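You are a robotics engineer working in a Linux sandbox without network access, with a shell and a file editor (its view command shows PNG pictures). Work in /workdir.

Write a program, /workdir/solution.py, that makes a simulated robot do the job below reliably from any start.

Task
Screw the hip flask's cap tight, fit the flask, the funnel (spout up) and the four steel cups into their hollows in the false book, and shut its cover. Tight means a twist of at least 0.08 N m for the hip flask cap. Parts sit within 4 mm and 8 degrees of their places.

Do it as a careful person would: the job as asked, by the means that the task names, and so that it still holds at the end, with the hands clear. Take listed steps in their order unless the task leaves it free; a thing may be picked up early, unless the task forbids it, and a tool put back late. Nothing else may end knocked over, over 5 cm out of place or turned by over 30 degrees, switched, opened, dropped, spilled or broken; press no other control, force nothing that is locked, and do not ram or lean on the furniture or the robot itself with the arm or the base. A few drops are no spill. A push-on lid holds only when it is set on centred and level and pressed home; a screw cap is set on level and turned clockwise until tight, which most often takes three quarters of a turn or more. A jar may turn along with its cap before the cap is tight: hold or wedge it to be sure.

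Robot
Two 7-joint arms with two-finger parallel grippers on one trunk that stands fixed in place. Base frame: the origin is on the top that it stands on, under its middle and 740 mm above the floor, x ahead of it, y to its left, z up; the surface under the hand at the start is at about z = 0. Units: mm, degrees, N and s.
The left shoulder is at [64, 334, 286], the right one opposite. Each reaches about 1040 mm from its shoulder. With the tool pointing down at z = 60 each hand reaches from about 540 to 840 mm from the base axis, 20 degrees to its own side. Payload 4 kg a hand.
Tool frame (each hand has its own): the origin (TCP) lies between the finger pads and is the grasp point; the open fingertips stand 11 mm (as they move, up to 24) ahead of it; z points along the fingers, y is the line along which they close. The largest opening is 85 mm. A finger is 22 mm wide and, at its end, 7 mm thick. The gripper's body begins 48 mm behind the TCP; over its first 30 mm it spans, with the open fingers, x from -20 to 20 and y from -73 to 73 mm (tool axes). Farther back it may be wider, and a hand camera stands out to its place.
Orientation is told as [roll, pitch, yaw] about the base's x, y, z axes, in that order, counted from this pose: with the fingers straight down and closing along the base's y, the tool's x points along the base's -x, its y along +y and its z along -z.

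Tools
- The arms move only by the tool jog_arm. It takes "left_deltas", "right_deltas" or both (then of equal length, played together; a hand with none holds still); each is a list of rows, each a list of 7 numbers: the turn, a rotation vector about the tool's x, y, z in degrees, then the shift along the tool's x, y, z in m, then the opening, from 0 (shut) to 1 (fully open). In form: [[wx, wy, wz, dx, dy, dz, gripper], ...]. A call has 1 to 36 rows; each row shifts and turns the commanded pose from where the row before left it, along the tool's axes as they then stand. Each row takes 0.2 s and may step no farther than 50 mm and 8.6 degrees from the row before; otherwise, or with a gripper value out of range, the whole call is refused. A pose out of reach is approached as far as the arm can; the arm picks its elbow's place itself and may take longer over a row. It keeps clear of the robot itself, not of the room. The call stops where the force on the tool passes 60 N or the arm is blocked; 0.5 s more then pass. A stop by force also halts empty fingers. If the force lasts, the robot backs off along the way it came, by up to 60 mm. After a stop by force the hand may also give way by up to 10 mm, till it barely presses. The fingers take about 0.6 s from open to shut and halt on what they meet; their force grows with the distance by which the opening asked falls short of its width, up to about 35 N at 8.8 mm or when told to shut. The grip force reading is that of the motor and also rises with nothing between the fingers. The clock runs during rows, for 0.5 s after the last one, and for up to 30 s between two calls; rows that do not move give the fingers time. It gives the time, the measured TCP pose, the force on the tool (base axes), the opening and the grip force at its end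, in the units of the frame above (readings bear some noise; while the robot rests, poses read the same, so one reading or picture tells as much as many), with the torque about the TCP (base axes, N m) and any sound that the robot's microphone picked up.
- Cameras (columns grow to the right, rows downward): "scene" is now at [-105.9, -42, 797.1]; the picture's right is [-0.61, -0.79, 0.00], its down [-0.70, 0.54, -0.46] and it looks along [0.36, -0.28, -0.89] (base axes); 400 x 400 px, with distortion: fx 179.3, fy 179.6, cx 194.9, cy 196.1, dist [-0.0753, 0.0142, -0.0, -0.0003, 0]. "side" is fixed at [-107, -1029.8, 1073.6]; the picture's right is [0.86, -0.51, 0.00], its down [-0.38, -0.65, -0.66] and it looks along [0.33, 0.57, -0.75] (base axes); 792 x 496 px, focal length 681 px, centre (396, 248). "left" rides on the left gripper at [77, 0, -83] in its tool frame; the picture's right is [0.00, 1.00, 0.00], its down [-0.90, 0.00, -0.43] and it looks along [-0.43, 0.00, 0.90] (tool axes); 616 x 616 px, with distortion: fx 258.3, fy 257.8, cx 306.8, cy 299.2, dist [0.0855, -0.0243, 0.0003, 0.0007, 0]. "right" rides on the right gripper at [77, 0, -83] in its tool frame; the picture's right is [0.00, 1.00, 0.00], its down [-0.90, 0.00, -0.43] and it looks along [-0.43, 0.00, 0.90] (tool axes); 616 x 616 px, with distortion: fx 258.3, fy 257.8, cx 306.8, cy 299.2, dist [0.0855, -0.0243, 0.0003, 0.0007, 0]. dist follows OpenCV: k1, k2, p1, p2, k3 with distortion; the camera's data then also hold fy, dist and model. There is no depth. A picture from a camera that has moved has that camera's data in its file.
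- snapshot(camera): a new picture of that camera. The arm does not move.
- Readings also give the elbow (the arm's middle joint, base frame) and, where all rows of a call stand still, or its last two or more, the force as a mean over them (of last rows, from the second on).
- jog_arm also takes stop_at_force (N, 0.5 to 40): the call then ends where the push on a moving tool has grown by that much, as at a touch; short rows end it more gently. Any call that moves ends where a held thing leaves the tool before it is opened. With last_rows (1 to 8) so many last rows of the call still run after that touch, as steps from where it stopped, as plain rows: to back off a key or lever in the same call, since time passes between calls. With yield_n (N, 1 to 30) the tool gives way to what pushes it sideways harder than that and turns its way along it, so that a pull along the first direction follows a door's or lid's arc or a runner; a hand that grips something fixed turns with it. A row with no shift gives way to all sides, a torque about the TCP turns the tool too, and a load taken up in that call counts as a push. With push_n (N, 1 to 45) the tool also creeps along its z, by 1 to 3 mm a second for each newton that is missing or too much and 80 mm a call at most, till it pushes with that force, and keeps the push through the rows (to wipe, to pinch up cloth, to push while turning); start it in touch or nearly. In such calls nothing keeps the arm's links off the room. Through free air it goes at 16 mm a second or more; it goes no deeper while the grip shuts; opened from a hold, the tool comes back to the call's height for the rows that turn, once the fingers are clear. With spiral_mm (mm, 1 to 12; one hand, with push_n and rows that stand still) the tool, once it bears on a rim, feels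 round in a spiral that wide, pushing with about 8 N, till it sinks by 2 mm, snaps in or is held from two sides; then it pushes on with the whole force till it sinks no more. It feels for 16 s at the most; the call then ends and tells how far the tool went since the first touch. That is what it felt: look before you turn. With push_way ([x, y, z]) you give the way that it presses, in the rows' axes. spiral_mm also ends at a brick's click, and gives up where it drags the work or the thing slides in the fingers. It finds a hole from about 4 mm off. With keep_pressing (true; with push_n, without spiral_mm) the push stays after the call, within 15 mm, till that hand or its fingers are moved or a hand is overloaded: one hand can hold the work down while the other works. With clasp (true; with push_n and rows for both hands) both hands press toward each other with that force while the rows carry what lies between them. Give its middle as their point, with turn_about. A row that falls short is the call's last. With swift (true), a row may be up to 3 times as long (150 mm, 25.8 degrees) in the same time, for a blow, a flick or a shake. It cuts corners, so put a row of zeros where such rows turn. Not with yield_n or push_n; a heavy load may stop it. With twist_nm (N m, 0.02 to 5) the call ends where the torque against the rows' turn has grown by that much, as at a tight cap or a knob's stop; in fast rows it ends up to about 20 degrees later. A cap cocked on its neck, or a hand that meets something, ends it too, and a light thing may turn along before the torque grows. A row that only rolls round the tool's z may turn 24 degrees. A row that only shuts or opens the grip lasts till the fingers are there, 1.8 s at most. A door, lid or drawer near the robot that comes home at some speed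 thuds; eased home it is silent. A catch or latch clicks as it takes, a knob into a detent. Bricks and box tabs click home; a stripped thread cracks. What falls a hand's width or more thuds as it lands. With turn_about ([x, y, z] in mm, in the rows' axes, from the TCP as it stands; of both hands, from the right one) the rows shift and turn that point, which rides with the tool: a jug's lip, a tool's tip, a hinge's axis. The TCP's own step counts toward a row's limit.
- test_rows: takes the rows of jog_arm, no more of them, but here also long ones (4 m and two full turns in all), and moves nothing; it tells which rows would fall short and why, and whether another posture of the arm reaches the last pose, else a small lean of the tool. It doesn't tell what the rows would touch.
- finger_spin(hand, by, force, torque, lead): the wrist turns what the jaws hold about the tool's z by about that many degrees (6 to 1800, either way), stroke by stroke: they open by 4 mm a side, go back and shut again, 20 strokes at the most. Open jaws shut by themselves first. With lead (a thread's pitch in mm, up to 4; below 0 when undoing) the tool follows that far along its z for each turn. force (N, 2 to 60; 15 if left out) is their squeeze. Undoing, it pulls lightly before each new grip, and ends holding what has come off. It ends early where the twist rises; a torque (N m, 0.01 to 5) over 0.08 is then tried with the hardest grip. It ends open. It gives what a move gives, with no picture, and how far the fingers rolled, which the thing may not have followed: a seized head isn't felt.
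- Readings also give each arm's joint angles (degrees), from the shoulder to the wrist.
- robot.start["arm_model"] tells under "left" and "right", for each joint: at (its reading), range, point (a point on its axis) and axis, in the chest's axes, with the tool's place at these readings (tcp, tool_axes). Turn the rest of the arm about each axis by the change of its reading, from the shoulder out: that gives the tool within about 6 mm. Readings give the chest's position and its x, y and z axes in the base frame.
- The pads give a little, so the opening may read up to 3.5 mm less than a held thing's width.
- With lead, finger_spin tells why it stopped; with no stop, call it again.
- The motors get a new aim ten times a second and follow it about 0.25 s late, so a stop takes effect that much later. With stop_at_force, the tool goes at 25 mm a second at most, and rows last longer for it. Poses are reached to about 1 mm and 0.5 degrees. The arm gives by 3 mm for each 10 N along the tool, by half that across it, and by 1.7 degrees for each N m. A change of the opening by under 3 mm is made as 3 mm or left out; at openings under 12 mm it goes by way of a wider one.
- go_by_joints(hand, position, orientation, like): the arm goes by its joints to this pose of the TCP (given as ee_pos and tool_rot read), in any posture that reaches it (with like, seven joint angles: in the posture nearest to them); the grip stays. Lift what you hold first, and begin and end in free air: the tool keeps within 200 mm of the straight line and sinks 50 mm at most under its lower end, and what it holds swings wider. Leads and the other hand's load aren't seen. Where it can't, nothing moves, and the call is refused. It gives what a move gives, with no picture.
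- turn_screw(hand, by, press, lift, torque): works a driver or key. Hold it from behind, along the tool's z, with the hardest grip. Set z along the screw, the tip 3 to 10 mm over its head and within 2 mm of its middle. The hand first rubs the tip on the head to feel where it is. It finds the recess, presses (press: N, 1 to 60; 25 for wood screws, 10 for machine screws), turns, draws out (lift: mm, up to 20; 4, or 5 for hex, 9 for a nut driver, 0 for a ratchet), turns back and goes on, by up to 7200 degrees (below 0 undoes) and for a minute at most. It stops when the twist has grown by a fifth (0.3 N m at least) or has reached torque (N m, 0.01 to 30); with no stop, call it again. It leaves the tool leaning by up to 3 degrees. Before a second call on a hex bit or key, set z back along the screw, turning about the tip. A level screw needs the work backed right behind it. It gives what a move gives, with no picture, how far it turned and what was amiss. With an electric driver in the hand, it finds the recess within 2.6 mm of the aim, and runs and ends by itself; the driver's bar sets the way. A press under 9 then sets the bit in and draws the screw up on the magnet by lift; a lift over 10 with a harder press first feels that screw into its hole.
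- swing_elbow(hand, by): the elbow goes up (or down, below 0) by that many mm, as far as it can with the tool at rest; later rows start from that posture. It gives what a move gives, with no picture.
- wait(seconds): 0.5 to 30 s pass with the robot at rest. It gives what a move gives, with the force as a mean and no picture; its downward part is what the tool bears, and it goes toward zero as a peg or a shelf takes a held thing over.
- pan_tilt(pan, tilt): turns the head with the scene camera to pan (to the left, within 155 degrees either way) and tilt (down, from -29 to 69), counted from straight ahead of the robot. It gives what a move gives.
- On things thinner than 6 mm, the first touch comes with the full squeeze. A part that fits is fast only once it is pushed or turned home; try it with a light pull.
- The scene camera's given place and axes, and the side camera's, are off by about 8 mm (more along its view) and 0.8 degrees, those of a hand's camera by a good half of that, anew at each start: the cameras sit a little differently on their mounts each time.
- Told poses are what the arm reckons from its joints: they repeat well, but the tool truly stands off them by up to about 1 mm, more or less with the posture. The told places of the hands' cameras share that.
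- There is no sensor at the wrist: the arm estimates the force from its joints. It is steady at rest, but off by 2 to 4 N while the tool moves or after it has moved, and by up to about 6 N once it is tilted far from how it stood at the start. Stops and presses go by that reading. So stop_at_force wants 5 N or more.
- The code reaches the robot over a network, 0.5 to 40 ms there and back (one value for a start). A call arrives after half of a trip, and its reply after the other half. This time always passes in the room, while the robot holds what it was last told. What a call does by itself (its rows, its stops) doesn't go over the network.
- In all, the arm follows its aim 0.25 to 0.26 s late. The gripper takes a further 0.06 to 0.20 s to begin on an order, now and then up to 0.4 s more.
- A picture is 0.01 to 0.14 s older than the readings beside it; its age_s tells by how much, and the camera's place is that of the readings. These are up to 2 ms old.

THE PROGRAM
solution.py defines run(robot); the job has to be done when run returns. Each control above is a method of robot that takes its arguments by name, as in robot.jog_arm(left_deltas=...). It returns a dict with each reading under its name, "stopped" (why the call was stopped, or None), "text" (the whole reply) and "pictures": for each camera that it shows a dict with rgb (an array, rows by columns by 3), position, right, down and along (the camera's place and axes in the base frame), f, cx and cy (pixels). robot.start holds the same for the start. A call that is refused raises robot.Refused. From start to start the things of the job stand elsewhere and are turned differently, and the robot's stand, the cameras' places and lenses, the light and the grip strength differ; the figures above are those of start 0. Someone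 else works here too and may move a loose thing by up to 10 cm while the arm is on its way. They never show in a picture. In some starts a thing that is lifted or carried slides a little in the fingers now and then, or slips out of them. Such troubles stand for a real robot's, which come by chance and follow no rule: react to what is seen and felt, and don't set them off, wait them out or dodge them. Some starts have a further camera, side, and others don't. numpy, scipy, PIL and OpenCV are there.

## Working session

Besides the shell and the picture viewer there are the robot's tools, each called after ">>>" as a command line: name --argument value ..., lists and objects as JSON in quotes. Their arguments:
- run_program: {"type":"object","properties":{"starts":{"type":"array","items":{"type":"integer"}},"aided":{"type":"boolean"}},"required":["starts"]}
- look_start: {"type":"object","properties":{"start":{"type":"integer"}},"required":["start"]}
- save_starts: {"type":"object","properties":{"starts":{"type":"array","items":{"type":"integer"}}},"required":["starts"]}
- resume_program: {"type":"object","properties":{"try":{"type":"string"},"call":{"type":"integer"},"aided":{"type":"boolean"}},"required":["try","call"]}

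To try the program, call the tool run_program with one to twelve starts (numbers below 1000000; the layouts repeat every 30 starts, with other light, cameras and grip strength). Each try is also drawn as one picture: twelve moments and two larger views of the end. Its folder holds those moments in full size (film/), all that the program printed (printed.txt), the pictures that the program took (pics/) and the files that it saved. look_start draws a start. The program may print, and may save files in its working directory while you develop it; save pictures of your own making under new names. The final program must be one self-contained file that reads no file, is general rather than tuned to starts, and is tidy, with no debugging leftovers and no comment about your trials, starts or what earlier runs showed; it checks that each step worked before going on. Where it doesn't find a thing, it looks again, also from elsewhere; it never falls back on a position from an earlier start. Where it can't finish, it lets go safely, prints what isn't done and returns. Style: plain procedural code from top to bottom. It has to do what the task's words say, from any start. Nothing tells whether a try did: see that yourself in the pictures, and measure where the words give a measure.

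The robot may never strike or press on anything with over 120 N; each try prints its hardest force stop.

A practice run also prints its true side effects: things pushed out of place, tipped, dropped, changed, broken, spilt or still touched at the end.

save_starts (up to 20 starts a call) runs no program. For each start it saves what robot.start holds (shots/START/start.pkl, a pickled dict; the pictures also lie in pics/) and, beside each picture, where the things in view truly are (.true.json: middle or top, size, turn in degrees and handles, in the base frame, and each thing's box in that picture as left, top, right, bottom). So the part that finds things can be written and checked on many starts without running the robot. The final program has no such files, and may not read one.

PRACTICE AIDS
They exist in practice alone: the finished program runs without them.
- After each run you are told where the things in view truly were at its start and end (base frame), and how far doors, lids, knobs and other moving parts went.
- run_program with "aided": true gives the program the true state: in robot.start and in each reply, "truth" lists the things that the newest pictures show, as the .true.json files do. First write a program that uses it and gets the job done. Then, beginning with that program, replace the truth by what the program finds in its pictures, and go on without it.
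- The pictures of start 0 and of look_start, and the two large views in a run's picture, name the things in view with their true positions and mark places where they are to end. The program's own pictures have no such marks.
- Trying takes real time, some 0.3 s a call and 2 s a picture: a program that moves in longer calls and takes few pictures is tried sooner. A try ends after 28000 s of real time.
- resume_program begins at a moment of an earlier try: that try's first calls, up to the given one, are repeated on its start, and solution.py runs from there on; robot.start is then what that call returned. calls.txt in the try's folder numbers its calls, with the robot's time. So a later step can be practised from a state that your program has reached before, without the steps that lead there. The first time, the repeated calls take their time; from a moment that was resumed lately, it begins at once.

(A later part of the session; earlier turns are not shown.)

```bash
cd /workdir; cat src/00_head.py src/55_fallen.py src/90_run.py src/85_pack.py
```

```text
"""Screw the cap on a hip flask, pack flask, funnel and cups into a false book and shut it.

Lengths are in mm and angles in degrees. A pose is a 4 x 4 matrix; most functions also take stacks of them.
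"""
from functools import lru_cache
from itertools import product

import cv2
import numpy as np
from scipy import ndimage
from scipy.spatial.transform import Rotation

OTHER = {"left": "right", "right": "left"}
UP = np.array([0.0, 0.0, 1.0])

# The arms, planned with the elbow straight up: base turn, shoulder, elbow, forearm roll, wrist bend, hand roll.
UPPER_ARM, FOREARM, HAND_LENGTH = 420.8, 314.3, 309.5
JOINT_SIGNS = {"left": np.array([-1, 1, 1, 1, 1, 1, 1]), "right": np.array([1, 1, -1, 1, -1, 1, -1])}
JOINT_LOW = np.array([-168, -60, 14, -160, -111, -163])
JOINT_HIGH = np.array([168, 120, 142, 160, 111, 163])
FULL_OPENING = 85.0
CAMERA_PLACE = np.array([77.0, 0.0, -83.0])

WORK_LENGTH = 1200.0

# The book, in its own frame: origin under its middle, x from the hinge to the fore edge.
WALL_TOP, INSERT_TOP, LINING_TOP, HOLLOW_FLOOR = 47.0, 18.0, 7.6, 6.2
HINGE = np.array([-90.0, 0.0, 49.0])
COVER_WIDTH, COVER_OPEN, COVER_UPRIGHT, COVER_AJAR = 180.0, 150.0, 91.0, 3.5
CUP_HOLLOWS = [(47.0, y) for y in (-81.0, -27.0, 27.0, 81.0)]
FUNNEL_HOLLOW, FLASK_HOLLOW = (-29.0, 76.0), (-29.0, -42.4)


class Record:
    """A bundle of named values."""

    def __init__(self, **values):
        vars(self).update(values)


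class Trouble(Exception):
    """A step did not work out."""


# What is known of the robot and the room. It is filled in by begin().
W = Record()


def changed(record, **values):
    """A copy of a record with some other values."""
    return Record(**{**vars(record), **values})


# ---------------------------------------------------------------- finding things in the book

def hollows(kind):
    """The poses in the book's frame in which things of a kind are to lie."""
    poses = {"cup": [shift(x, y, HOLLOW_FLOOR) for x, y in CUP_HOLLOWS], "funnel": [shift(*FUNNEL_HOLLOW, HOLLOW_FLOOR)],
             "capped flask": [shift(*FLASK_HOLLOW, HOLLOW_FLOOR) @ turn("z", 180) @ resting("flask", 90)]}
    return poses.get(kind, [])


def empty_hollows(kind):
    filled = [thing.hollow[:3, 3] for thing in W.things if thing.hollow is not None]
    return [hollow for hollow in hollows(kind) if all(length(hollow[:3, 3] - place) > 20 for place in filled)]


def has_its_colour(kind, pose, views, bodies):
    """Whether the pictures show steel or leather where the thing's middle would be, not yellow lining, paper or wood."""
    points = apply(pose, MIDDLE[kind] * UP) + np.stack(combinations(*[(-6, 0, 6)] * 3), -1)
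    seen = np.vstack([sample(colours(view), project(view, points))[in_sight(view, points, bodies[view])] for view in views])
    return len(seen) > 0 and np.median(seen @ (0, 1, -1 if "flask" in kind else 0)) < 0.45


def sits_in_hollow(thing, views, least):
    """Whether the pictures show the thing well seated in its hollow."""
    seat = W.book @ thing.hollow
    axes = frame(apply(seat, MIDDLE[thing.kind] * UP))
    bodies, spread = screens_near(axes[:3, 3], views, [thing]), (1.1, 1.1, 1.7, 3.9, 3.9, 1.5 * ("flask" in thing.kind))
    pose, score = refine(thing.kind, seat, views, bodies, axes, spread, 0.006)
    off = length(apply(pose, MIDDLE[thing.kind] * UP) - axes[:3, 3])
    level = angle_between(pose[:3, 2], seat[:3, 2]) < 9.5
    return score > least and off < 5 and level and has_its_colour(thing.kind, pose, views, bodies)


def relief(place, reach):
    """The height of the book, its cover and the things, for each mm of the book's frame within reach of a place in it."""
    corner = np.array([place[0] - reach, place[1] - reach, 0])
    x, y = np.mgrid[:2 * reach, :2 * reach] + corner[:2, None, None]
    sunk = (np.abs(x - FLASK_HOLLOW[0]) < np.where(y < 6, 30, 12)) & (np.abs(y + 31) < 60)
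    for (a, b), radius in [(FUNNEL_HOLLOW, 20.4)] + [(hollow, 16.2) for hollow in CUP_HOLLOWS]:
        sunk |= np.hypot(x - a, y - b) < radius
    out, slope = HINGE[0] - x, np.radians(180 - W.cover)
    on_cover = (out > 0) & (out < COVER_WIDTH * np.cos(slope)) & (np.abs(y) < 122) & (W.cover > 120)
    height = np.select([sunk, (np.abs(x) < 78) & (np.abs(y) < 111), (np.abs(x + 2) < 89) & (np.abs(y) < 119), on_cover],
                       [HOLLOW_FLOOR, INSERT_TOP, WALL_TOP, HINGE[2] + 2.5 + out * np.tan(slope)])
    for thing in W.things:
        points = apply(inverse(W.book) @ thing.pose, skin_points(thing.kind, 1.0)) - corner
        points = points[np.all((points[:, :2] > 0) & (points[:, :2] < height.shape), 1) & (thing.grip is None)]
        np.maximum.at(height, tuple(points[:, :2].astype(int).T), points[:, 2])
    return height.astype(np.float32)


def attitudes(kind):
    """The ways in which a thing may lie on uneven ground, with its middle at the origin."""
    if "flask" in kind:
        yaw, lean, roll = np.hstack([combinations(range(0, 360, 10), range(42, 139, 12), range(-75, 91, 15)),
                                     combinations(range(0, 180, 10), 0, 0)])
    else:
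        yaw, lean, roll = np.array([(yaw, lean, 0) for lean in np.linspace(0, 180, 14) for yaw
                                    in np.linspace(0, 360, 1 + int(24 * np.sin(np.radians(lean))), endpoint=False)]).T
    return turn("z", yaw) @ turn("x", lean) @ turn("z", roll) @ shift(z=-MIDDLE[kind])


def rough_falls(kind, views, place, bodies):
    """For each attitude, the best (score, pose) of a thing that lies on whatever is there, near a place in the book's frame.

    A pose counts the less, the farther one of its halves is from bearing on anything.
    """
    height, skin = relief(place, 120), skin_points(kind, 7 if "flask" in kind else 4)
    x, y = combinations(*[np.arange(-42, 43, 3)] * 2)
    for attitude in attitudes(kind):
        points = apply(attitude, skin)
        i, j = (0.94 * points[:, :2] + 120).round().astype(int).T
        borne = height[i[:, None] + x, j[:, None] + y] - points[:, 2:].astype(np.float32)
        z = np.array([borne[points @ side > -4].max(0) for side in turn("z", np.arange(0, 360, 60))[:, :3, 0]])
        places = apply(W.book, np.c_[x + place[0], y + place[1], z.max(0)])
        pose = frame(np.median(places, 0) + 15 * UP, (W.book @ attitude)[:3, :3]) @ shift(z=-MIDDLE[kind])
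        shifts = frame(places - apply(pose, MIDDLE[kind] * UP))
        scores = agreement(edges_in_sight(kind, pose, views, bodies), shifts, 1.6)
        scores -= np.maximum(np.ptp(z, axis=0) - 6, 0) / 100
        yield scores.max(), shifts[np.argmax(scores)] @ pose


def without_known_edges(view):
    """A copy of a view in which the edges of the book and of the things that are known go unheeded."""
    keep = np.ones(view.blind.shape, np.float32)
    edges = [(W.book, points, np.cross(UP, brighter)) for points, brighter in [book_edges(apply(inverse(W.book), eye(view)))]]
    edges += [(thing.pose, *outline(thing.kind, apply(inverse(thing.pose), eye(view)))) for thing in W.things]
    for pose, points, along in edges:
        ends = project(view, apply(pose, points[:, None] + [[-4], [4]] * along[:, None]))
        cv2.polylines(keep, ends.clip(-999, 9999).round().astype(np.int32), False, 0, 3)
    return changed(view, heeded=keep)


def refine_fallen(kind, pose, views):
    spread = (1.1, 1.1, 1.1, 3.9, 3.9, 3.9 * ("flask" in kind))
    return refine(kind, pose, views, {view: view.screens for view in views}, pose @ shift(z=MIDDLE[kind]), spread, 0.002)


def knurl_shows(pose, views):
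    """How well the grooves along the cap's side fit the pictures. They tell its attitude better than its outline does."""
    points = apply(pose, np.vstack([ring((0, 0), 9.2, 2.5)[0] + z * UP for z in (4, 7.5, 11)]))
    outward = unit(np.cross(pose[:3, 2], np.cross(points - pose[:3, 3], pose[:3, 2])))
    facing = [(np.sum(outward * unit(eye(view) - points), 1) > 0.45) & in_sight(view, points, view.screens) for view in views]
    return agreement([(view, points[shows], pose[:3, 2]) for view, shows in zip(views, facing)], np.eye(4)[None], 0.8)[0]


def reddest(views, places):
    """The point near the places in the book's frame that looks most like the flask's leather in all the pictures."""
    points = np.vstack([np.stack(combinations(range(-42, 43, 6), range(-42, 43, 6), range(-12, 40, 8)), -1) + place
                        for place in places])
    around = apply(W.book, points)[:, None] + np.stack(combinations((-14, 0, 14), (-14, 0, 14), (-7, 7)), -1)
    reds = [sample(colours(view), project(view, around))[..., 2] * in_sight(view, around, view.screens) for view in views]
    return points[np.argmax(np.sum(np.mean(np.clip(reds, 0.3, 0.55), -1) ** 0.5, 0))]


def fit_fallen(kind, views, places):
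    """The thing that best fits the pictures when it lies anyhow near one of the places in the book's frame, and its score."""
    blanked, places = [without_known_edges(view) for view in views], [reddest(views, places)] if "flask" in kind else places
    bodies = {view: view.screens for view in views + blanked}
    rough = sorted((fit for place in places for fit in rough_falls(kind, blanked, place, bodies)), key=lambda fit: -fit[0])
    likely = [pose for _, pose in rough[:300]
              if has_its_colour(kind, pose, views, bodies) and distance_to(book_solids()[-1], apply(pose, MIDDLE[kind] * UP)) > 4]
    fits = [refine_fallen(kind, pose, views) for pose in likely[:60 if kind == "cap" else 20]] or [(rough[0][1], 0.0)]
    if kind == "cap":
        fits = [(pose, score + np.clip(knurl_shows(pose, views) - 0.04, 0, 0.16)) for pose, score in fits]
    pose, score = max(fits, key=lambda fit: fit[1])
    thing = new_thing(kind, pose, views)
    set_right_way_round(thing, views)
    return thing, score


def borne_out(thing, views):
    """Whether further pictures show a fallen thing as it was fitted. They also serve to improve its pose."""
    thing.views = views + thing.views
    thing.pose = refine_fallen(thing.kind, thing.pose, thing.views)[0]
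    set_right_way_round(thing, thing.views)
    sights = edges_in_sight(thing.kind, thing.pose, views, {view: view.screens for view in views})
    return agreement(sights, shift(*combinations(*[(-0.7, 0, 0.7)] * 3)), 0).max() > (0.27 if "flask" in thing.kind else 0.33)


def find_fallen(hand, places):
    """Add the missing things that sit in their hollows, or lie askew near places in the book's frame."""
    views = close_views(hand, apply(W.book, np.mean(places, 0)), 3, 220)
    for kind in missing():
        seated = [new_thing(kind, W.book @ hollow, hollow=hollow) for hollow in empty_hollows(kind)]
        found = [thing for thing in seated if sits_in_hollow(thing, views, 0.42)]
        if not found:
            thing, score = fit_fallen(kind, views, places)
            if score > (0.35 if "flask" in kind else 0.46) and borne_out(thing, close_views(hand, middle_of(thing), 2)):
                found = [thing]
        W.things += found[:1]


# ---------------------------------------------------------------- the job

def begin(robot):
    W.robot, W.reading = robot, robot.start
    W.shoulder = {"left": np.array([60, 330, 285.8]), "right": np.array([60, -330, 285.8])}
    W.head = np.array([-150.0, -20.0, 800.0])
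    W.aim = {hand: tool_pose(hand) for hand in OTHER}
    W.opening = {hand: FULL_OPENING for hand in OTHER}
    W.mount = {hand: np.eye(4) for hand in OTHER}
    W.held, W.grip, W.parked = (dict.fromkeys(OTHER) for _ in range(3))
    W.parts, W.things, W.walls, W.clutter = list(PARTS), [], [], []
    W.book_views, W.shunned, W.calibrated = [], [], set()
    W.book, W.cover, W.last_seen = None, COVER_OPEN, []
    W.table, W.cover_known, W.tight, W.shut, W.dice = None, True, False, False, np.random.default_rng(0)


def undone():
    """What is still to be done."""
    loose = missing() + [thing.kind for thing in W.things if thing.hollow is None]
    return (["the cap is not tight"] * (not W.tight) + [f"a {kind} is not in its hollow" for kind in loose if kind != "cap"]
            + ["the cover is not shut"] * (not W.shut))


def do_job():
    """Do what is still to be done, in the order of the task."""
    if W.table is None:
        find_workplace()
    if not W.cover_known:
        check_cover(nearest_hand())
    if "cap" in W.parts:
        start_cap()
    if not W.tight:
        tighten_cap()
    for kind in ("capped flask", "funnel", "cup"):
        pack(kind)
    if W.cover > 80:
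        inspect_book()
    shut_cover()


def back_off():
    """After trouble, bring the hands out into free air: an empty one back along its fingers, a laden one upward."""
    for hand in sorted(OTHER, key=lambda hand: W.held[hand] is not None):
        width = W.reading[hand + "_width"]
        if W.held[hand] is not None:
            jog(hand, [shift(z=np.clip(110 - W.aim[hand][2, 3], 0, LIFT)) @ W.aim[hand]], 12)
        elif W.aim[hand][2, 3] < 70 or clearance(hand, joints_now(hand)[None], width, obstacles(hand))[0] < 12:
            let_go(hand, width + 8)


def retire(hand):
    """Let go safely and take the hand away."""
    back_off()
    try:
        empty_hands()
    except Trouble:
        if W.held[hand] is not None and inland(W.aim[hand][:3, 3]) > 40:
            jog(hand, [shift(z=-W.aim[hand][2, 3]) @ W.aim[hand]], 4, stop_at_force=6)
            let_go(hand, W.grip[hand].width + 9)
    park(hand)


def run(robot):
    begin(robot)
    troubles, least_undone = [], len(undone())
    while undone() and len(troubles) < 16 and max(map(troubles.count, troubles), default=0) < 6:
        try:
            if troubles:
                back_off()
                if troubles.count(troubles[-1]) % 2 == 0:
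                    empty_hands()
            do_job()
        except (Trouble, robot.Refused) as trouble:
            print(f"At {W.reading['time']:.0f} s: {trouble}.")
            troubles = troubles * (len(undone()) >= least_undone) + [str(trouble)]
            least_undone = min(least_undone, len(undone()))
    for hand in sorted(OTHER, key=lambda hand: W.held[hand] is not None) if W.table is not None else ():
        try:
            retire(hand)
        except (Trouble, robot.Refused) as trouble:
            print(f"At the end: {trouble}.")
    print("Not done: " + "; ".join(undone()) + "." if undone() else "The job is done.")
# ---------------------------------------------------------------- packing

def pack(kind):
    """Fill all the hollows for a kind of thing."""
    while empty_hollows(kind):
        find_missing(kind)
        if empty_hollows(kind):
            carry(the(kind), np.array(empty_hollows(kind)), packing=True)


def inspect_book():
    """Look into the book from three sides, to see that all that is packed sits in its hollow."""
    hand = nearest_hand()
    use(hand)
    views = close_views(hand, apply(W.book, (0, 0, 25)), 3, 220)
    for thing in W.things:
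        if not (sits_in_hollow(thing, views, 0.35) or sits_in_hollow(thing, close_views(hand, middle_of(thing), 3), 0.35)):
            lose(thing, "does not sit in its hollow")
```

```bash
cd /workdir; sed -n 1,300p src/70_carry.py
```

```text
# ---------------------------------------------------------------- planning grips

BACK_OFF, LIFT = 70.0, 55.0
TILT_COSTS = {tilt: (tilt / 18) ** 2 for tilt in (0, 15, -15, 30, -30, 45, -45)}


def new_grip(tip, tilt, width, yaw=0, cost=0.0, packs=False, then=np.eye(4)):
    """A grip with the middle of the fingertips at tip (along the heading yaw, and up) in the thing's frame.

    packs tells whether the thing can be set into its hollow with it. The fingers come opened wider than it by slack.
    """
    pose = turn("z", yaw) @ shift(tip[0], 0, tip[1]) @ hand_down(0, tilt) @ shift(z=-fingertip(width)) @ then
    return Record(pose=pose, tilt=tilt, width=width, slack=14, cost=cost, packs=packs)


def past(height, depth, tilt):
    """Where the fingertips are when they reach depth beyond a height on the thing's axis."""
    return -depth * np.sin(np.radians(tilt)), height - depth * np.cos(np.radians(tilt))


def cup_grips():
    """By the rim, across the body, from end to end, and by the wall with one finger inside."""
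    return ([new_grip(past(36, 11, tilt), tilt, 37, 0, cost, True) for tilt, cost in {**TILT_COSTS, 60: 12}.items()]
            + [new_grip(past(34, 5, tilt), tilt, 37, 0, 14) for tilt in (60, 85, -85, 105)]
            + [new_grip(past(20, 6, tilt), tilt, 33, 0, 9) for tilt in (120, 135, -135, 180)]
            + [new_grip(past(20, 5, 80), 80, 35, 0, 20)]
            + [new_grip(past(18.5, 5, 90), 90, 37, 0, 35, then=turn("z", side)) for side in (90, -90)]
            + [new_grip((0, 27), 0, 6, 0, 35, then=shift(y=side)) for side in (15.4, -15.4)])


def funnel_grips():
    """By the spout, and across the rim."""
    return ([new_grip(past(31, 5.5 * np.cos(np.radians(tilt)), tilt), tilt, 8.6, 0, 2 * cost, True)
             for tilt, cost in TILT_COSTS.items()]
            + [new_grip((-5.5, 12.4), 70, 38, 0, 30), new_grip(past(34, 3, 116), 116, 8.6, 0, 30)]
            + [new_grip(past(4, 8, tilt), tilt, 38, 0, 9) for tilt in (110, -110)])


def cap_grips():
    """Across it from above, from the side and from below, and from end to end; then by the little that a hollow leaves of it.

    The first is the one to screw it on with.
    """
    sines = {tilt: np.sin(np.radians(tilt)) for tilt in TILT_COSTS}
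    sideways = (0, 10, 45, 18), (-2.2, 11.7, 60, 9), (-6.5, 7.5, 90, 4), (-2.2, 3.3, 120, 9)
    return ([new_grip((-7 * sines[tilt], 2.4 + 11 * abs(sines[tilt])), tilt, 18.5, 0, cost, tilt == 0)
             for tilt, cost in TILT_COSTS.items()]
            + [new_grip((side * x, z), side * tilt, 18.5, 0, cost) for side in (1, -1) for x, z, tilt, cost in sideways]
            + [new_grip((0, 12.6), 180, 18.5, 0, 9)]
            + [new_grip((x, 7.5), 90, 15, 0, 32 + x, then=turn("z", side)) for x in (-6.5, 3.5) for side in (90, -90)]
            + [new_grip((0, z), tilt, 18.5, 0, 35) for z, tilt in ((11.6, 0), (3.4, 180))])


def flask_grips(capped):
    """By the cap if it has one, by the shoulders, by its faces, and across the middle of a face."""
    grips = [new_grip((0, CAP_SEAT + 2.4), 0, 18.5, 0, 6)] if capped else []
    grips += [new_grip(past(80, 10, tilt), tilt, 58, 90, cost / 2) for tilt, cost in {**TILT_COSTS, 60: 12}.items()]
    grips += [new_grip(past(82, 8, tilt), tilt, 20, 0, cost / 2) for tilt, cost in TILT_COSTS.items() if not capped]
    grips += [new_grip(past(55, -5, tilt), tilt, 20, 0, 14) for tilt in (45, -45, 65, -65, 90, -90, 115, -115)]
    grips += [new_grip(past(49, -15, tilt), tilt, 20, 0, 24) for tilt in (90, -90)]
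    for lean, side in product((0, 6, -6, 12, -12, 20, -20, 30, -30), (1, -1)):
        tilt, depth = side * (90 - lean), max(5 - abs(lean) / 6, 2)
        grips.append(new_grip(past(47, depth, tilt), tilt, 58, 90, (lean / 12) ** 2, abs(lean) <= 20))
    return grips


def grips_for(kind):
    if "flask" in kind:
        return flask_grips(kind != "flask")
    return {"cup": cup_grips, "funnel": funnel_grips, "cap": cap_grips}[kind]()


def makeshift_grips(kind):
    """For a thing in a tight spot: the usual grips with the fingers barely open, leant over and shifted to a pad's edge."""
    grips = []
    for grip, lean, aside in product(grips_for(kind), (0, 20, -20), (0, 6, -6)):
        tip = shift(z=fingertip(grip.width) - 3)
        pose = grip.pose @ tip @ turn("y", lean) @ shift(aside) @ inverse(tip)
        grips.append(changed(grip, pose=pose, slack=8, cost=30 + grip.cost / 3 + abs(lean) / 5 + abs(aside), packs=False))
    return grips


def spun(kind, poses):
    """The poses, each with all the turns about the thing's axis that leave it looking the same."""
    return np.asarray(poses)[..., None, :, :] @ turn("z", np.arange(0, 360, 180 if "flask" in kind else 15))


def grip_costs(hand, kind, poses, grip, bodies, slack, least_room=0.5):
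    """What it costs to take up or set down a thing in each of the poses with a grip, and the joints at each.

    The fingers come and go along the tool's axis, opened wider by slack. The thing goes straight up or down, and may
    brush what it lay against.
    """
    tools = (poses @ grip.pose).reshape(-1, 4, 4)
    costs, joints = np.full(len(tools), np.inf), np.zeros((len(tools), 6))
    slant = abs(grip.pose[2, 1]) + (0.6 if "flask" in kind else 0.135)
    level = np.flatnonzero((np.abs(tools[:, 2, 1]) < slant) & (tools[:, 2, 2] < -0.05))
    if len(level):
        path = [shift(z=z) @ tools[level] for z in (LIFT, 20)] + [tools[level] @ shift(z=-z) for z in (0, 15, 35, BACK_OFF)]
        run, able = follow(hand, np.stack(path, 1))
        level, run = level[able], run[able]
    if len(level):
        load = load_spheres(Record(kind=kind, grip=grip.pose)) - (0, 0, 0, 2.5)
        empty = clearance(hand, run[:, 2:].reshape(-1, 6), grip.width + slack, bodies).reshape(-1, 4)
        loaded = clearance(hand, run[:, :2].reshape(-1, 6), grip.width, bodies, load).reshape(-1, 2)
        room = np.minimum(empty.min(1), loaded.min(1))
        costs[level] = np.where(room > least_room, 2 * strain(run).max(1) + 12 / np.maximum(room, 0.5), np.inf)
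        joints[level] = run[:, 2]
    for shunned_hand, pose in W.shunned:
        alike = (length(tools[:, :3, 3] - pose[:3, 3]) < 25) & (np.abs(tools[:, :3, :3] - pose[:3, :3]).max((1, 2)) < 0.35)
        costs += 15 * alike * (shunned_hand == hand)
    return costs.reshape(poses.shape[:-2]), joints.reshape(poses.shape[:-2] + (6,))


def grip_obstacles(hand, thing=None):
    """What will be in a hand's way, but for one thing, once the other arm is parked."""
    other = OTHER[hand]
    arm = arm_solids(other) if is_parked(other) else [rod(W.shoulder[other], W.shoulder[other] + UPPER_ARM * UP, 62, "arm")]
    return obstacles(hand, [thing], other_arm=False) + arm


def free_spots(thing, room):
    """Places on the table with room round them, out of the cover's reach and away from the edges."""
    spots = table_cells(50, 0)
    spots = spots[inland(spots) > 110]
    bodies = stand_solids()[:2] + [block(W.book, (-250, 90), (-122, 122), (0, 140))]
    bodies += [body for other in W.things if other is not thing for body in thing_solids(other)]
    free = np.min([distance_to(body, spots + 15 * UP) for body in bodies], 0) > room
    return spots[free & (np.min([length((spots - foot)[:, :2]) for foot in W.shoulder.values()], 0) > 280)]


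def held_grip(hand):
    return changed(W.grip[hand], pose=W.held[hand].grip)


def ways_with(thing, grips):
    """For each free hand and each of the grips with which the thing can be had, the best (cost, hand, grip, pose, joints)."""
    ways, poses = [], spun(thing.kind, thing.pose)
    for hand in [hand for hand in OTHER if W.held[hand] is None]:
        bodies = grip_obstacles(hand, thing)
        for grip in grips:
            costs, joints = grip_costs(hand, thing.kind, poses, grip, bodies, grip.slack)
            costs = costs + effort(joints_now(hand), joints) / 2 + grip.cost + change_cost(hand)
            best = np.argmin(costs)
            if np.isfinite(costs[best]):
                ways.append((costs[best], hand, grip, poses[best], joints[best]))
    return sorted(ways, key=lambda way: way[0])


def ways_to_take(thing):
    """The grip that a hand has on the thing, or else the usual ways to take it, or else the best makeshifts."""
    for hand in OTHER:
        if W.held[hand] is thing:
            return [(0.0, hand, held_grip(hand), thing.pose, joints_now(hand))]
    return ways_with(thing, grips_for(thing.kind)) or ways_with(thing, makeshift_grips(thing.kind))[:12]


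def best_move(thing, ways, targets, extra=0.0, final=False):
    """The cheapest way to bring the thing to one of the target poses, each of which may bear an extra cost."""
    best, targets = Record(cost=np.inf), spun(thing.kind, targets)
    for cost, hand, grip, pose, first in sorted(ways, key=lambda way: way[0]):
        if cost + np.min(extra) < best.cost:
            costs, joints = grip_costs(hand, thing.kind, targets, grip, grip_obstacles(hand, thing), 4)
            costs = cost + costs + effort(first, joints) / 2 + np.reshape(extra, (-1, 1))
            index = np.unravel_index(np.argmin(costs), costs.shape)
            if costs[index] < best.cost:
                best = Record(cost=costs[index], hand=hand, grip=grip, start=pose, target=targets[index],
                              cover=W.cover, final=final)
    return best


def relay_poses(thing, hands):
    """Poses in which the thing could be put aside on the table, within good reach of one of the hands."""
    spots = free_spots(thing, 95 if "flask" in thing.kind else 70)
    reach = np.min([np.abs(length((spots - W.shoulder[hand])[:, :2]) - 450) for hand in hands], 0)
    way = length(spots - thing.pose[:3, 3]) + length(spots - W.book[:3, 3]) / 2 + reach
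    if "flask" in thing.kind:
        leans = [lean for lean in LEANS[thing.kind] if lean >= 0 or abs(thing.pose[2, 0]) > 0.5]
    else:
        leans = [lean for lean in LEANS[thing.kind] if lean < angle_between(thing.pose[:3, 2], UP) + 60]
    rests = [turn("z", yaw) @ resting(thing.kind, lean) for lean in leans
             for yaw in (range(0, 360, 30) if lean % 180 or "flask" in thing.kind else (0,))]
    return (frame(spots[np.argsort(way)[:40:2]])[:, None] @ np.array(rests)).reshape(-1, 4, 4)


def handling_costs(hand, thing, poses, grip, bodies, slack=14):
    """What it costs to take up or set down the thing with a grip in each of the poses, from whichever side is best."""
    return grip_costs(hand, thing.kind, spun(thing.kind, poses), grip, bodies, slack)[0].min(1)


def plan_relay(thing, ways, onward, further=0):
    """A move to where the thing can be had in one of the onward ways, after up to further more such moves.

    Each onward way is a cost, a hand, a grip and the obstacles that there will be then.
    """
    if not ways or not onward:
        return Record(cost=np.inf)
    hands = sorted({way[1] for way in onward + ways * further})
    poses = np.vstack([relay_poses(thing, [hand]) for hand in hands]) if further else relay_poses(thing, hands)
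    costs = np.min([cost + handling_costs(hand, thing, poses, grip, bodies) for cost, hand, grip, bodies in onward], 0)
    moves = [handling_costs(hand, thing, poses, grip, grip_obstacles(hand, thing)) + grip.cost / 2
             for hand in hands for grip in grips_for(thing.kind) if further]
    for _ in range(further):
        costs = np.min([costs] + [at_poses + np.min(at_poses + costs) + 60 for at_poses in moves], 0)
    return best_move(thing, ways, poses, costs + 25)


def cover_choices():
    """While planning, suppose the cover as it is and then swung the other way. Yields what each costs."""
    now = W.cover
    try:
        yield 0
        W.cover = other_cover_angle()
        yield 18
    finally:
        W.cover = now


def plan_carry(thing, targets, packing):
    """The next move toward one of the targets: straight there, or to where the thing can be gripped anew."""
    plans, ways, onward = [], {}, []
    for toll in cover_choices():
        ways[toll] = [(cost + toll, *rest) for cost, *rest in ways_to_take(thing) if thing.grip is None or not toll]
        plans.append(best_move(thing, [way for way in ways[toll] if way[2].packs or not packing], targets, final=True))
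    if min(plan.cost for plan in plans) > 30:
        for toll in cover_choices():
            for hand, grip in product(OTHER, [grip for grip in grips_for(thing.kind) if grip.packs or not packing]):
                bodies = grip_obstacles(hand, thing)
                cost = handling_costs(hand, thing, targets, grip, bodies, 4).min() + grip.cost
                onward.append((cost + toll + 8 * (hand not in W.calibrated), hand, grip, bodies))
        onward = sorted((way for way in onward if np.isfinite(way[0])), key=lambda way: way[0])
        plans += [plan_relay(thing, ways[toll], onward[:10]) for toll in cover_choices()]
    if np.isinf(min(plan.cost for plan in plans)):
        plans += [plan_relay(thing, ways[toll], onward, 2) for toll in cover_choices()]
    return min(plans, key=lambda plan: plan.cost)


# ---------------------------------------------------------------- taking up and setting down

def lose(thing, why):
    """Note that a thing is not where it was taken to be, so that it is searched for."""
    for hand in OTHER:
        if W.held[hand] is thing:
            W.held[hand] = None
    W.things = [other for other in W.things if other is not thing]
    W.last_seen.append(middle_of(thing))
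    raise Trouble(f"the {thing.kind} {why}")


def check_resting(hand, thing):
    """Look whether a thing still rests where it did, and measure its pose anew."""
    view, axes = look(hand), frame(middle_of(thing))
    views = thing.views[:2] + [view]
    bodies = screens_near(axes[:3, 3], views, [thing])
    turning = 0 if "flask" not in thing.kind and abs(thing.pose[2, 2]) > 0.99 else 2
    if hand not in W.calibrated or not edges_in_sight(thing.kind, thing.pose, [view], bodies):
        return
    pose, score = refine(thing.kind, thing.pose, [view], bodies, axes, (2.5, 2.5, 0, 0, 0, turning), 0.004)
    if score < 0.33:
        lose(thing, "is not where it was")
    if length(step_between(thing.pose, pose)) > 2.5:
        views = [view]
    thing.pose = refine(thing.kind, pose, views, bodies, axes, (0.5, 0.5, 0, 0, 0, turning / 2))[0]
    thing.views = views[::-1]
    if set_right_way_round(thing, [view], 0.25):
        raise Trouble(f"the {thing.kind} lies the other way round")


def check_held(hand):
    """Look how the held thing now sits in the fingers. Gives the picture.

    A small thing that has slid is not fitted anywhere before it has been set down and gripped anew.
    """
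    thing, view = W.held[hand], look(hand)
    if hand not in W.calibrated:
        return view
    pose, score = fit_held(thing, view)
    if score > 0.3:
        thing.pose, thing.grip = pose, inverse(pose) @ view.tool
    slide = step_between(thing.first_grip @ shift(z=16), thing.grip @ shift(z=16))
    slid = score < 0.37 or length(slide[:3]) > 2.5 or length(slide[3:]) > 7
    if slid and W.grip[hand].packs and "flask" not in thing.kind and thing.slides < 3:
        W.grip[hand].packs, thing.slides = False, thing.slides + 1
    return view


def note_grip(hand, thing, grip, tool):
    """Note that a hand holds a thing; tool is the tool's pose in the thing's frame."""
    W.held[hand], W.grip[hand] = thing, changed(grip)
    thing.grip, thing.first_grip, thing.views, thing.hollow = tool, tool, [], None


def settle(hand, pose):
    """Go to a pose nearby as exactly as the joints allow."""
    move(hand, [pose], 6, rest=1)
    for _ in range(2):
        if length(step_between(pose, tool_pose(hand))[:3]) > 0.5:
            correct(hand)
            move(hand, [pose], 6, rest=1)
```

```bash
cd /workdir; sed -n 300,500p src/70_carry.py; cat dev/t28.py
```

```text
def take(hand, thing, grip, pose):
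    """Grip a thing that rests in the given one of its like poses, and lift it."""
    use(hand)
    thing.pose = pose
    set_opening(hand, grip.width + grip.slack)
    W.shunned.append((hand, pose @ grip.pose))
    travel(hand, follow(hand, pose @ grip.pose @ shift(z=[0, -BACK_OFF]))[0][1])
    check_resting(hand, thing)
    tool = thing.pose @ grip.pose
    if not robot_accepts(hand, [tool @ shift(z=-35), tool, shift(z=20) @ tool]):
        raise Trouble(f"the {hand} arm cannot reach the {thing.kind} that way")
    move(hand, [tool @ shift(z=-BACK_OFF + 10), tool @ shift(z=-32)], 14)
    correct(hand)
    move(hand, [tool @ shift(z=-28), tool], 5, stop_at_force=12)
    if length(step_between(tool, tool_pose(hand))[:3]) > 0.8:
        settle(hand, tool)
    set_opening(hand, grip.width - 10)
    if abs(W.reading[hand + "_width"] - grip.width) > 4.5:
        let_go(hand, grip.width + grip.slack)
        lose(thing, "did not come to lie between the fingers")
    W.shunned.pop()
    seat = inverse(tool_pose(hand)) @ thing.pose
    note_grip(hand, thing, grip, grip.pose @ shift(*(inverse(grip.pose)[:3, 3] - seat[:3, 3]) * (1, 0, 1)))
    move(hand, shift(z=[3, 10, LIFT]) @ W.aim[hand], 16, rest=1)
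    check_held(hand)


def let_go(hand, opening):
    """Open the fingers, giving way to the book if they are close to its wall, and draw them back."""
    thing, W.held[hand] = W.held[hand], None
    if thing is not None:
        thing.grip = None
    spheres, sides = hand_spheres(min(opening, FULL_OPENING)), (0.0, -1.8, 1.8)
    room = gaps(apply(W.aim[hand] @ shift(y=sides), spheres[:, :3]), spheres[:, 3], book_solids())
    set_opening(hand, opening, sides[np.argmax(np.minimum(room, 6) + (1, 0, 0))])
    move(hand, [W.aim[hand] @ shift(z=-20)], 7)
    move(hand, [W.aim[hand] @ shift(z=20 - BACK_OFF)], 20, rest=1)


def line_up(hand, target, in_book):
    """Hold the thing just over a target, looking again as long as it is found to have slid. Gives the last picture."""
    thing, view, before = W.held[hand], check_held(hand), None
    for _ in range(4):
        cost = grip_costs(hand, thing.kind, target[None], held_grip(hand), grip_obstacles(hand, thing), 2, -2.0)[0][0]
        if np.isinf(cost) or in_book and not W.grip[hand].packs:
            raise Trouble(f"the {thing.kind} has slid in the fingers")
        if before is not None and length(step_between(before, thing.grip)) < 6:
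            break
        before = thing.grip
        if jog(hand, [shift(z=18) @ target @ thing.grip], 5, rest=1, stop_at_force=10) and in_book:
            W.grip[hand].packs = False
            raise Trouble(f"the {thing.kind} meets something over its hollow")
        view = check_held(hand)
    return view


def lower(hand, tool, overshoot):
    """Go straight down to a pose, but stop at a light touch. Tells whether the tool got there."""
    jog(hand, [shift(z=-overshoot) @ tool], 3, stop_at_force=6)
    return tool_pose(hand)[2, 3] < tool[2, 3] + 2 + overshoot


def feel_for_table(hand, target):
    """Lower the held thing till it bears on the table. An early touch counts if it comes twice alike. Tells whether it bears."""
    line_up(hand, target, False)
    before = np.inf
    for _ in range(4):
        if lower(hand, target @ W.held[hand].grip, 4) or abs(W.aim[hand][2, 3] - before) < 1.5:
            return True
        before = W.aim[hand][2, 3]
        move(hand, [shift(z=6) @ W.aim[hand]], 4)
    return False


def feel_into_hollow(hand, hollow):
    """Lower the held thing into a hollow, trying a little to all sides where it meets the rim. Tells whether it went in."""
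    thing = W.held[hand]
    for offsets in ([(0, 0), (1.3, 0), (-1.3, 0)], [(0, 0), (0, 1.3), (0, -1.3)],
                    [(2.4, 0), (-2.4, 0), *product((1.5, -1.5), repeat=2)]):
        book, count, share = measure_book(line_up(hand, W.book @ hollow, True))
        if count < 30 or share < 0.45:
            book = W.book
        elif length(step_between(W.book, book)) > 2.5:
            book_has_moved(book)
        tool = book @ hollow @ thing.grip
        for x, y in offsets:
            moved = frame(x * np.cross(UP, tool[:3, 1]) + y * tool[:3, 1]) @ tool
            settle(hand, shift(z=14.5) @ moved)
            if lower(hand, moved, 2):
                return True
            move(hand, [shift(z=4) @ W.aim[hand]], 4)
    return False


def set_down(hand, target, hollow):
    """Bring the held thing over a target on the table or else over a hollow, lower it till it bears, and let go."""
    thing, in_book = W.held[hand], hollow is not None
    if in_book and not W.grip[hand].packs:
        raise Trouble(f"the {thing.kind} has slid in the fingers")
    tool = (W.book @ hollow if in_book else target) @ thing.grip
    W.shunned.append((hand, tool))
    travel(hand, follow(hand, shift(z=[0, LIFT]) @ tool)[0][1])
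    if not (feel_into_hollow(hand, hollow) if in_book else feel_for_table(hand, target)):
        W.grip[hand].packs = False
        raise Trouble(f"the {thing.kind} does not go down into its place")
    W.shunned.pop()
    thing.pose, thing.hollow = W.book @ hollow if in_book else target, hollow
    let_go(hand, W.grip[hand].width + (5 if in_book else 9))
    if not in_book:
        check_resting(hand, thing)


def make_move(thing, plan, packing=False):
    """Carry out a planned move, or else the step that has to come before it. Tells whether the move itself was made."""
    if np.isinf(plan.cost):
        make_room(thing)
    elif abs(plan.cover - W.cover) > 20:
        swing_cover(plan.cover)
    elif W.held[OTHER[plan.hand]] is None and not is_parked(OTHER[plan.hand]):
        park(OTHER[plan.hand])
    else:
        hollow = inverse(W.book) @ plan.target if packing and plan.final else None
        if W.held[plan.hand] is not thing:
            take(plan.hand, thing, plan.grip, plan.start)
        set_down(plan.hand, plan.target, hollow)
        return True
    return False


def put_aside(thing):
    """Bring a thing to any free place on the table. Tells whether there was a way."""
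    for _ in range(3):
        ways = ways_to_take(thing)
        plan = best_move(thing, ways, relay_poses(thing, [way[1] for way in ways] or OTHER))
        if np.isinf(plan.cost) or make_move(thing, plan):
            return np.isfinite(plan.cost)
    return False


def drag_clear(thing):
    """Draw a thing a little way toward open space with the shut fingertips on its top, if a hand gets there."""
    skin, drags = apply(thing.pose, skin_points(thing.kind, 2.0)), frame(28 * turn("z", np.arange(0, 360, 15))[:, :3, 0])
    top, dragged = skin[skin[:, 2] > skin[:, 2].max() - 2].mean(0), apply(drags, skin * (1, 1, 0) + WALL_TOP * UP)
    for hand in sorted(OTHER, key=change_cost):
        bodies = grip_obstacles(hand, thing)
        drag = drags[np.argmax(np.minimum(gaps(dragged, 0, bodies), inland(dragged).min(1)) + 10 * W.dice.random(len(drags)))]
        yaw, tilt, aside = combinations(np.arange(0, 360, 15), (0, 15, -15), (0, 7, -7))
        tools = frame(top) @ hand_down(yaw, tilt) @ shift(aside, 0, -fingertip(0))
        paths = np.stack([shift(z=LIFT) @ tools, tools, drag @ tools, shift(z=LIFT) @ drag @ tools], 1)
        joints, able = follow(hand, paths)
        room = clearance(hand, joints.reshape(-1, 6), 0, bodies).reshape(-1, 4).min(1)
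        costs = np.where(able & (room > 0.5), np.abs(tilt) + np.abs(aside) + 12 / room + 2 * strain(joints).max(1), np.inf)
        if np.isfinite(costs).any():
            use(hand)
            set_opening(hand, 0)
            path = paths[go_to_best(hand, joints[:, 0], costs, f"over the {thing.kind}")]
            jog(hand, [shift(z=-4) @ path[1]], 4, stop_at_force=6)
            jog(hand, [drag @ W.aim[hand]], 3, push_n=5)
            W.aim[hand] = tool_pose(hand)
            return move(hand, path[3:], 12)


def make_room(thing):
    """For want of a way to move a thing, put it down if it is held, or put a near neighbour of it aside, or drag it clear."""
    loose = [other for other in W.things if other.hollow is None and (other is not thing or thing.grip is not None)]
    for other in sorted(loose, key=lambda other: length(middle_of(other) - middle_of(thing))):
        if length(middle_of(other) - middle_of(thing)) < 110 and put_aside(other):
            return
    if thing.grip is None:
        drag_clear(thing)
        lose(thing, "lay where no hand could grip it")
    raise Trouble(f"there is no way to move the {thing.kind}")


def empty_hands(but=None):
    for thing in list(W.held.values()):
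        if thing is not None and thing is not but and not put_aside(thing):
            raise Trouble(f"there is nowhere to put the {thing.kind}")


def carry(thing, targets, packing=False):
    """Bring a thing to one of the targets, which for packing are poses in the book's frame."""
    empty_hands(but=thing)
    for _ in range(10):
        plan = plan_carry(thing, W.book @ targets if packing else targets, packing)
        if make_move(thing, plan, packing) and plan.final:
            return
    raise Trouble(f"the {thing.kind} does not get any nearer to its place")


from off import *
places=list(product((-38,42),(-76,0,76),(25,)))
for run,ns in eval(sys.argv[1]):
    V=loadrun(run,max(ns)+2)
    for n in ns:
        state(run,n-1);U=V[n-3:n];x=[t for t in truths(V[n-3:n+2]) if t['name']=='hip flask'][0];t0=time.time()
        r=reddest(U,places)-apply(inverse(W.book),x['centre'])
        t,s=fit_fallen('capped flask',U,places);W.things.append(t);W.clutter=[]
        print(run,n,r,round(s,2),apply(t.pose,53*UP)-x['centre'],int(angle_between(t.pose[:3,2],UP)),x['tilt'],round(time.time()-t0),[(round(c),h,g.tilt,g.width,g.slack) for c,h,g,*_ in ways_to_take(t)][:2],flush=True)
```

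```bash
cd /workdir; cat src/60_look.py; cat dev/sol_dev.py; cat dev/tight.sh
```

```text
# ---------------------------------------------------------------- looking about

def go_to_best(hand, joints, costs, what):
    """Travel to the cheapest of the postures to which there is a way."""
    for patient, index in product((False, True), np.argsort(costs)[:min(np.isfinite(costs).sum(), 12)]):
        if try_travel(hand, joints[index], patient):
            return index
    raise Trouble(f"the {hand} hand cannot get {what}")


def posture_costs(hand, poses, berth=20.0):
    """The joints for poses in free air and the cost of going there, which is infinite where the arm cannot be."""
    joints, costs = solve(hand, poses), np.full(len(poses), np.inf)
    able = in_range(joints)
    if able.any():
        load = None if W.held[hand] is None else load_spheres(W.held[hand])
        room = clearance(hand, joints[able], W.reading[hand + "_width"], obstacles(hand), load)
        costs[able] = np.where(room > berth, effort(joints_now(hand), joints[able]) + strain(joints[able]), np.inf)
    return joints, costs


def hovering(hand, radii, heights, yaws):
    """Poses all round an arm's foot, with the tool pointing down."""
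    heading, radius, height, yaw = combinations(np.arange(-150, 151, 15), radii, heights, yaws)
    return shift(*W.shoulder[hand][:2]) @ turn("z", heading) @ shift(radius, 0, height) @ hand_down(yaw)


def is_parked(hand):
    return W.parked[hand] is W.aim[hand]


def park(hand):
    """Draw an arm in and turn it away from the work."""
    if is_parked(hand):
        return
    poses = hovering(hand, (185, 310), (340,), (-90, 0, 90))
    joints, costs = posture_costs(hand, poses)
    places = np.hstack([apply(poses, [(0, 0, 0), CAMERA_PLACE]), elbow_frame(hand, joints)[:, None, :3, 3]])[..., :2]
    away = np.min([length(places - place) for place in (W.book[:2, 3], W.shoulder[OTHER[hand]][:2] / 2)], 0).clip(0, 450)
    go_to_best(hand, joints, costs - away[:, :2].min(1) / 25 - away[:, 2] / 50, "out of the way")
    W.parked[hand] = W.aim[hand]


def measure_book(view):
    """The book's pose by one picture, with the number and share of the edge points that agree. It is sought ever farther off."""
    def better(old, new):
        return new if new[1] * new[2] > 1.2 * old[1] * old[2] else old

    fit = fit_book([view], W.book, (5, 3, 2))
    for x, y in ((0, 0), (6, 0), (-6, 0), (0, 6), (0, -6)):
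        if fit[2] < 0.7:
            fit = better(fit, fit_book([view], W.book @ shift(x, y)))
    if fit[2] < 0.4:
        fit = better(fit, fit_book([view], spot_book(view)[1]))
    return fit


def note_book(book):
    """Note the book's pose. If it has moved, what is packed has gone along and the earlier pictures of it are void."""
    if W.book is not None and length(step_between(W.book, book)) >= 1.5:
        W.book_views = []
    W.book = book
    for thing in W.things:
        if thing.hollow is not None:
            thing.pose = book @ thing.hollow


def book_has_moved(book):
    """Note the book's new pose, and give up the present step if that is far from the old one."""
    moved = length(step_between(W.book, book))
    note_book(book)
    if moved > 10:
        raise Trouble("the book has been moved")


def look(hand):
    """Take a picture with a hand's camera, and make sure by it that the book is where it was."""
    view = snapshot(hand)
    if hand in W.calibrated and W.cover > 80 and match_book_edges(view, W.book, 2)[3] > 70:
        book, count, share = measure_book(view)
        moved, sight = length(step_between(W.book, book)), eye(view) - apply(book, INSERT_TOP * UP)
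        doubt = max(sight @ sight / (150 * sight[2]), 1.5 if count > 100 else 3)
        if share > 0.5 and moved < 1.5 and count > 140 and len(W.book_views) < 14:
            W.book_views.append(view)
        elif share > 0.5 and count > 55 and moved >= doubt:
            book_has_moved(book)
    return view


def look_at(hand, point, distance, unlike=(), apart=28.0, face=UP):
    """Take a picture of a point on a face, from another direction and with the hand turned otherwise than in the views unlike."""
    yaw, tilt, aside, scale = combinations(np.arange(0, 360, 20), (-40, -20, 0, 20, 40), (-0.45, 0, 0.45), (1, 1.3, 1.7))
    rays = unit(np.stack([np.full_like(aside, -0.43), aside, np.full_like(aside, 0.9)], -1))
    poses = frame(point) @ hand_down(yaw, tilt) @ frame(-CAMERA_PLACE - (distance * scale)[:, None] * rays)
    joints, costs = posture_costs(hand, poses)
    eyes = apply(poses, CAMERA_PLACE)
    costs += 4 * scale + np.abs(aside) + np.abs(tilt) / 25 + np.maximum(angle_between(eyes - point, UP) - 45, 0) / 6
    costs += 60 * np.maximum(0.4 - unit(eyes - point) @ face, 0)
    for around in apply(pointing(point, face, (0.6, 0.8, 0.1)), [(0, 0, 0), (16, 0, 0), (-16, 0, 0), (0, 16, 0), (0, -16, 0)]):
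        costs += 4 * hidden(eyes, around, [body for body in obstacles(hand) if body.name != "unseen"])
    for view in unlike:
        costs += np.maximum(apart - angle_between(eyes - point, eye(view) - point), 0) / 3
        costs += np.maximum(2.5 * apart - angle_between(poses[:, :3, 1], view.tool[:3, 1]), 0) / 12
        costs += np.maximum(distance / 2 - length(poses[:, :3, 3] - view.tool[:3, 3]), 0) / 15
    go_to_best(hand, joints, costs, "a view")
    return look(hand)


def find_book(views):
    """The book's pose, found afresh in whichever picture shows it best, or None."""
    (match, book), view = max(((spot_book(view), view) for view in views), key=lambda found: found[0][0])
    if match < 0.55:
        return None
    return fit_book([view], book)[0] if view.name in OTHER else book


def calibrate(hand):
    """Measure the book's pose and the camera's seat on the hand together, from pictures with the hand turned."""
    for _ in range(3):
        views = []
        for _ in range(3):
            views.append(look_at(hand, apply(W.book, (0, 0, 25)), 270, views))
        for depth in (0, 20, -20):
            W.mount[hand] = shift(z=depth)
            book = find_book(views)
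            book = fit_book(views, W.book if book is None else book, calibrate=hand)[0]
            if min(fit_book([view], book, (2,))[2] for view in views) > 0.65:
                note_book(book)
                W.book_views += views
                W.calibrated.add(hand)
                return refit_camera(hand)
        W.mount[hand] = np.eye(4)
        book = find_book([views[-1], snapshot("scene")])
        if book is not None:
            note_book(book)
    raise Trouble(f"the {hand} camera's pictures of the book do not agree")


def refit_camera(hand):
    if sum(view.name == hand for view in W.book_views) >= 3:
        W.book = fit_book(W.book_views, W.book, (6, 4, 3, 2, 2), hand)[0]


def use(hand):
    """Make a hand the one at work."""
    if W.held[OTHER[hand]] is None:
        park(OTHER[hand])
    if hand not in W.calibrated:
        calibrate(hand)


def nearest_hand():
    return min(OTHER, key=lambda hand: length(W.shoulder[hand] - W.book[:3, 3]))


def change_cost(hand):
    """About how many seconds it takes to make a hand the one at work."""
    return 8.0 * (not is_parked(OTHER[hand])) + 8.0 * (hand not in W.calibrated)


def covered(pose, cells, bodies):
    """Which cells of the table a hand's camera sees well from each of the tool poses."""
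    eyes = apply(pose, [CAMERA_PLACE])
    x, y, z = np.moveaxis(apply(inverse(pose @ frame(CAMERA_PLACE) @ turn("y", -25.5)), cells), -1, 0)
    good = (np.abs(y) < 1.0 * z) & (x < 0.95 * z) & (x > -0.08 * z) & (length(cells - eyes) < 520)
    return good & (angle_between(eyes - cells, UP) < 52) & ~hidden(eyes, cells, bodies)


def survey(hand, cells, views, least_gain):
    """Add pictures to the views till the cells of the table have been seen from two places, as far as it pays."""
    poses = hovering(hand, (240, 380, 520, 640), (230,), np.arange(0, 360, 45))
    sees = covered(poses, cells, book_solids() + stand_solids() + arm_solids(OTHER[hand]))
    for _ in range(10):
        wanted = np.maximum(2 - sum((covered(view.tool, cells, view.screens) for view in views), np.zeros(len(cells))), 0)
        gain = sees @ wanted
        for view in views:
            gain[(length(apply(poses, CAMERA_PLACE) - eye(view)) < 100) & (view.cover == W.cover)] = 0
        joints, costs = posture_costs(hand, poses)
        costs = np.where(gain >= least_gain, (costs + 3) / np.maximum(gain, 1), np.inf)
        if np.isinf(costs).all():
            return
        go_to_best(hand, joints, costs, "a view of the table")
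        views.append(look(hand))


def close_views(hand, place, count, distance=170):
    views = []
    for _ in range(count):
        views.append(look_at(hand, place, distance, views, apart=45))
    return views


def find_things(hand, views, dismissed, least):
    """Add the missing things that the views show. What is doubtful or not upright is first looked at from close by."""
    places, doubtful, known = odd_places(views)[:40], [], len(W.things)
    every = [(kind, lean) for kind in sorted(set(W.parts)) for lean in LEANS[kind]]
    for choices in ([(kind, 0) for kind in ("cup", "funnel", "cap")], [(kind, lean) for kind, lean in every if "flask" in kind],
                    [(kind, lean) for kind, lean in every if "flask" not in kind and lean]):
        for place in places:
            if not explained(place, W.things[known:], 22) and any(kind in missing() for kind, _ in choices):
                thing, score = identify(place, views, choices)
                if score > least - 0.05 and thing.kind in missing():
                    plain = thing.kind != "cap" and (thing.pose[2, 2] > 0.9 or "flask" in thing.kind)
                    if plain and score > 0.55 and len(thing.views) > 1:
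                        W.things.append(thing)
                    else:
                        doubtful.append((score, thing))
    for score, thing in sorted(doubtful, key=lambda found: -found[0]):
        place = middle_of(thing)
        new = not explained(place * (1, 1, 0), W.things, 4) and all(length(place - other) > 20 for other in dismissed)
        if new and thing.kind in missing():
            dismissed.append(place)
            thing, score = identify(place * (1, 1, 0), close_views(hand, place, 1 if score > 0.6 else 2) + views, every)
            if score > least and thing.kind in missing():
                W.things.append(thing)
                if thing.kind == "cap":
                    ends = [unit(side * thing.pose[:3, 2] - 0.35 * UP) for side in (1, -1) if abs(thing.pose[2, 2]) < 0.5]
                    set_right_way_round(thing, thing.views + [look_at(hand, middle_of(thing), 170, face=end) for end in ends])


def search_fallen(hand, views):
    """Look for missing things that lie in the book, lean on it or on one another, or lie on the open cover."""
    supports = book_solids()[:4] + [body for thing in W.things for body in thing_solids(thing)]
    odd = [place for place in odd_places(views)[:6] if min(distance_to(body, place) for body in supports) < 95]
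    areas = [list(product((-38, 42), (-76, 0, 76), (25,)))] + [[apply(inverse(W.book), place + 20 * UP)] for place in odd[:2]]
    if W.cover > 120:
        areas.append(list(product((-205, -125), (-76, 0, 76), (95,))))
    for places in areas:
        if missing():
            find_fallen(hand, places)


def find_missing(*kinds):
    """Search, if a thing of these kinds is missing or any has been lost: where it was seen last, all over, under the cover."""
    if not (set(kinds) & set(missing()) or W.clutter or W.last_seen):
        return
    hand, cells = nearest_hand(), table_cells()
    x, y, _ = apply(inverse(W.book), cells).T
    under_cover = cells[(x < -100) & (x > -260) & (np.abs(y) < 130)]
    nearby = cells[np.min([length((cells - place)[:, :2]) for place in W.last_seen] + [np.full(len(cells), np.inf)], 0) < 150]
    over_book = any(distance_to(block(W.book, (-250, 90), (-122, 122), (0, 999)), place) < 40 for place in W.last_seen)
    tallest = 115 if any("flask" in kind for kind in missing()) else 40
    W.clutter = [block(W.table, W.table_x, W.table_y, (0, tallest), name="unseen")]
    use(hand)
    views, dismissed = [view for view in W.book_views if not W.things], []
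    for area, least_gain in ((nearby, 8), (cells, 60), (cells, 5), (under_cover, 3)):
        if missing() and len(area):
            if area is under_cover and W.cover > 100:
                swing_cover(COVER_UPRIGHT)
                use(hand)
                dismissed = []
            survey(hand, area, views, least_gain)
            refit_camera(hand)
            find_things(hand, views, dismissed, 0.4 if area is under_cover else 0.45)
            if area is under_cover or area is nearby and over_book:
                search_fallen(hand, views)
    W.clutter, W.last_seen = [], []
    # The wall is known only roughly, but it cannot be nearer than a thing that lies before it.
    for thing in W.things:
        W.walls[0].inverse[1, 3] -= max(28 - distance_to(W.walls[0], middle_of(thing)), 0)


def table_cells(pitch=30, z=12.0):
    return grid_points(W.table, np.add(W.table_x, (20, -10)), np.add(W.table_y, (20, -10)), pitch, z).reshape(-1, 3)


def find_workplace():
    """Find the book and the table, turning the head if need be."""
    views = [make_view(name, W.robot.start["pictures"][name]) for name in ("scene", "left", "right")]
    pan, tilt = W.reading["head pan, tilt"]
    for further in (45, -45, 90, -90, None):
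        W.book = find_book(views)
        if W.book is not None:
            return find_table(views)
        if further is None:
            raise Trouble("the book is not to be seen")
        W.reading = W.robot.pan_tilt(pan=float(np.clip(pan + further, -150, 150)), tilt=tilt)
        views.append(snapshot("scene"))


import sys; sys.path.insert(0,'/workdir/dev')
from rec import *
def run(robot): guarded(full.run,robot)
for r in /workdir/runs/$1_*; do echo -n "${r##*start}: "; grep "set_cap_on z\|tighten_cap \[" $r/log.txt | tail -2 | python3 -c "
import sys,re
o=[]
for l in sys.stdin:
    v=eval(l[l.index('['):l.index(']')+1])
    o.append((round((v[1][1]-v[0][1])%360),v[1][0]-v[0][0]) if len(v)==2 else None)
print(o,end='; ')"; done; echo
```

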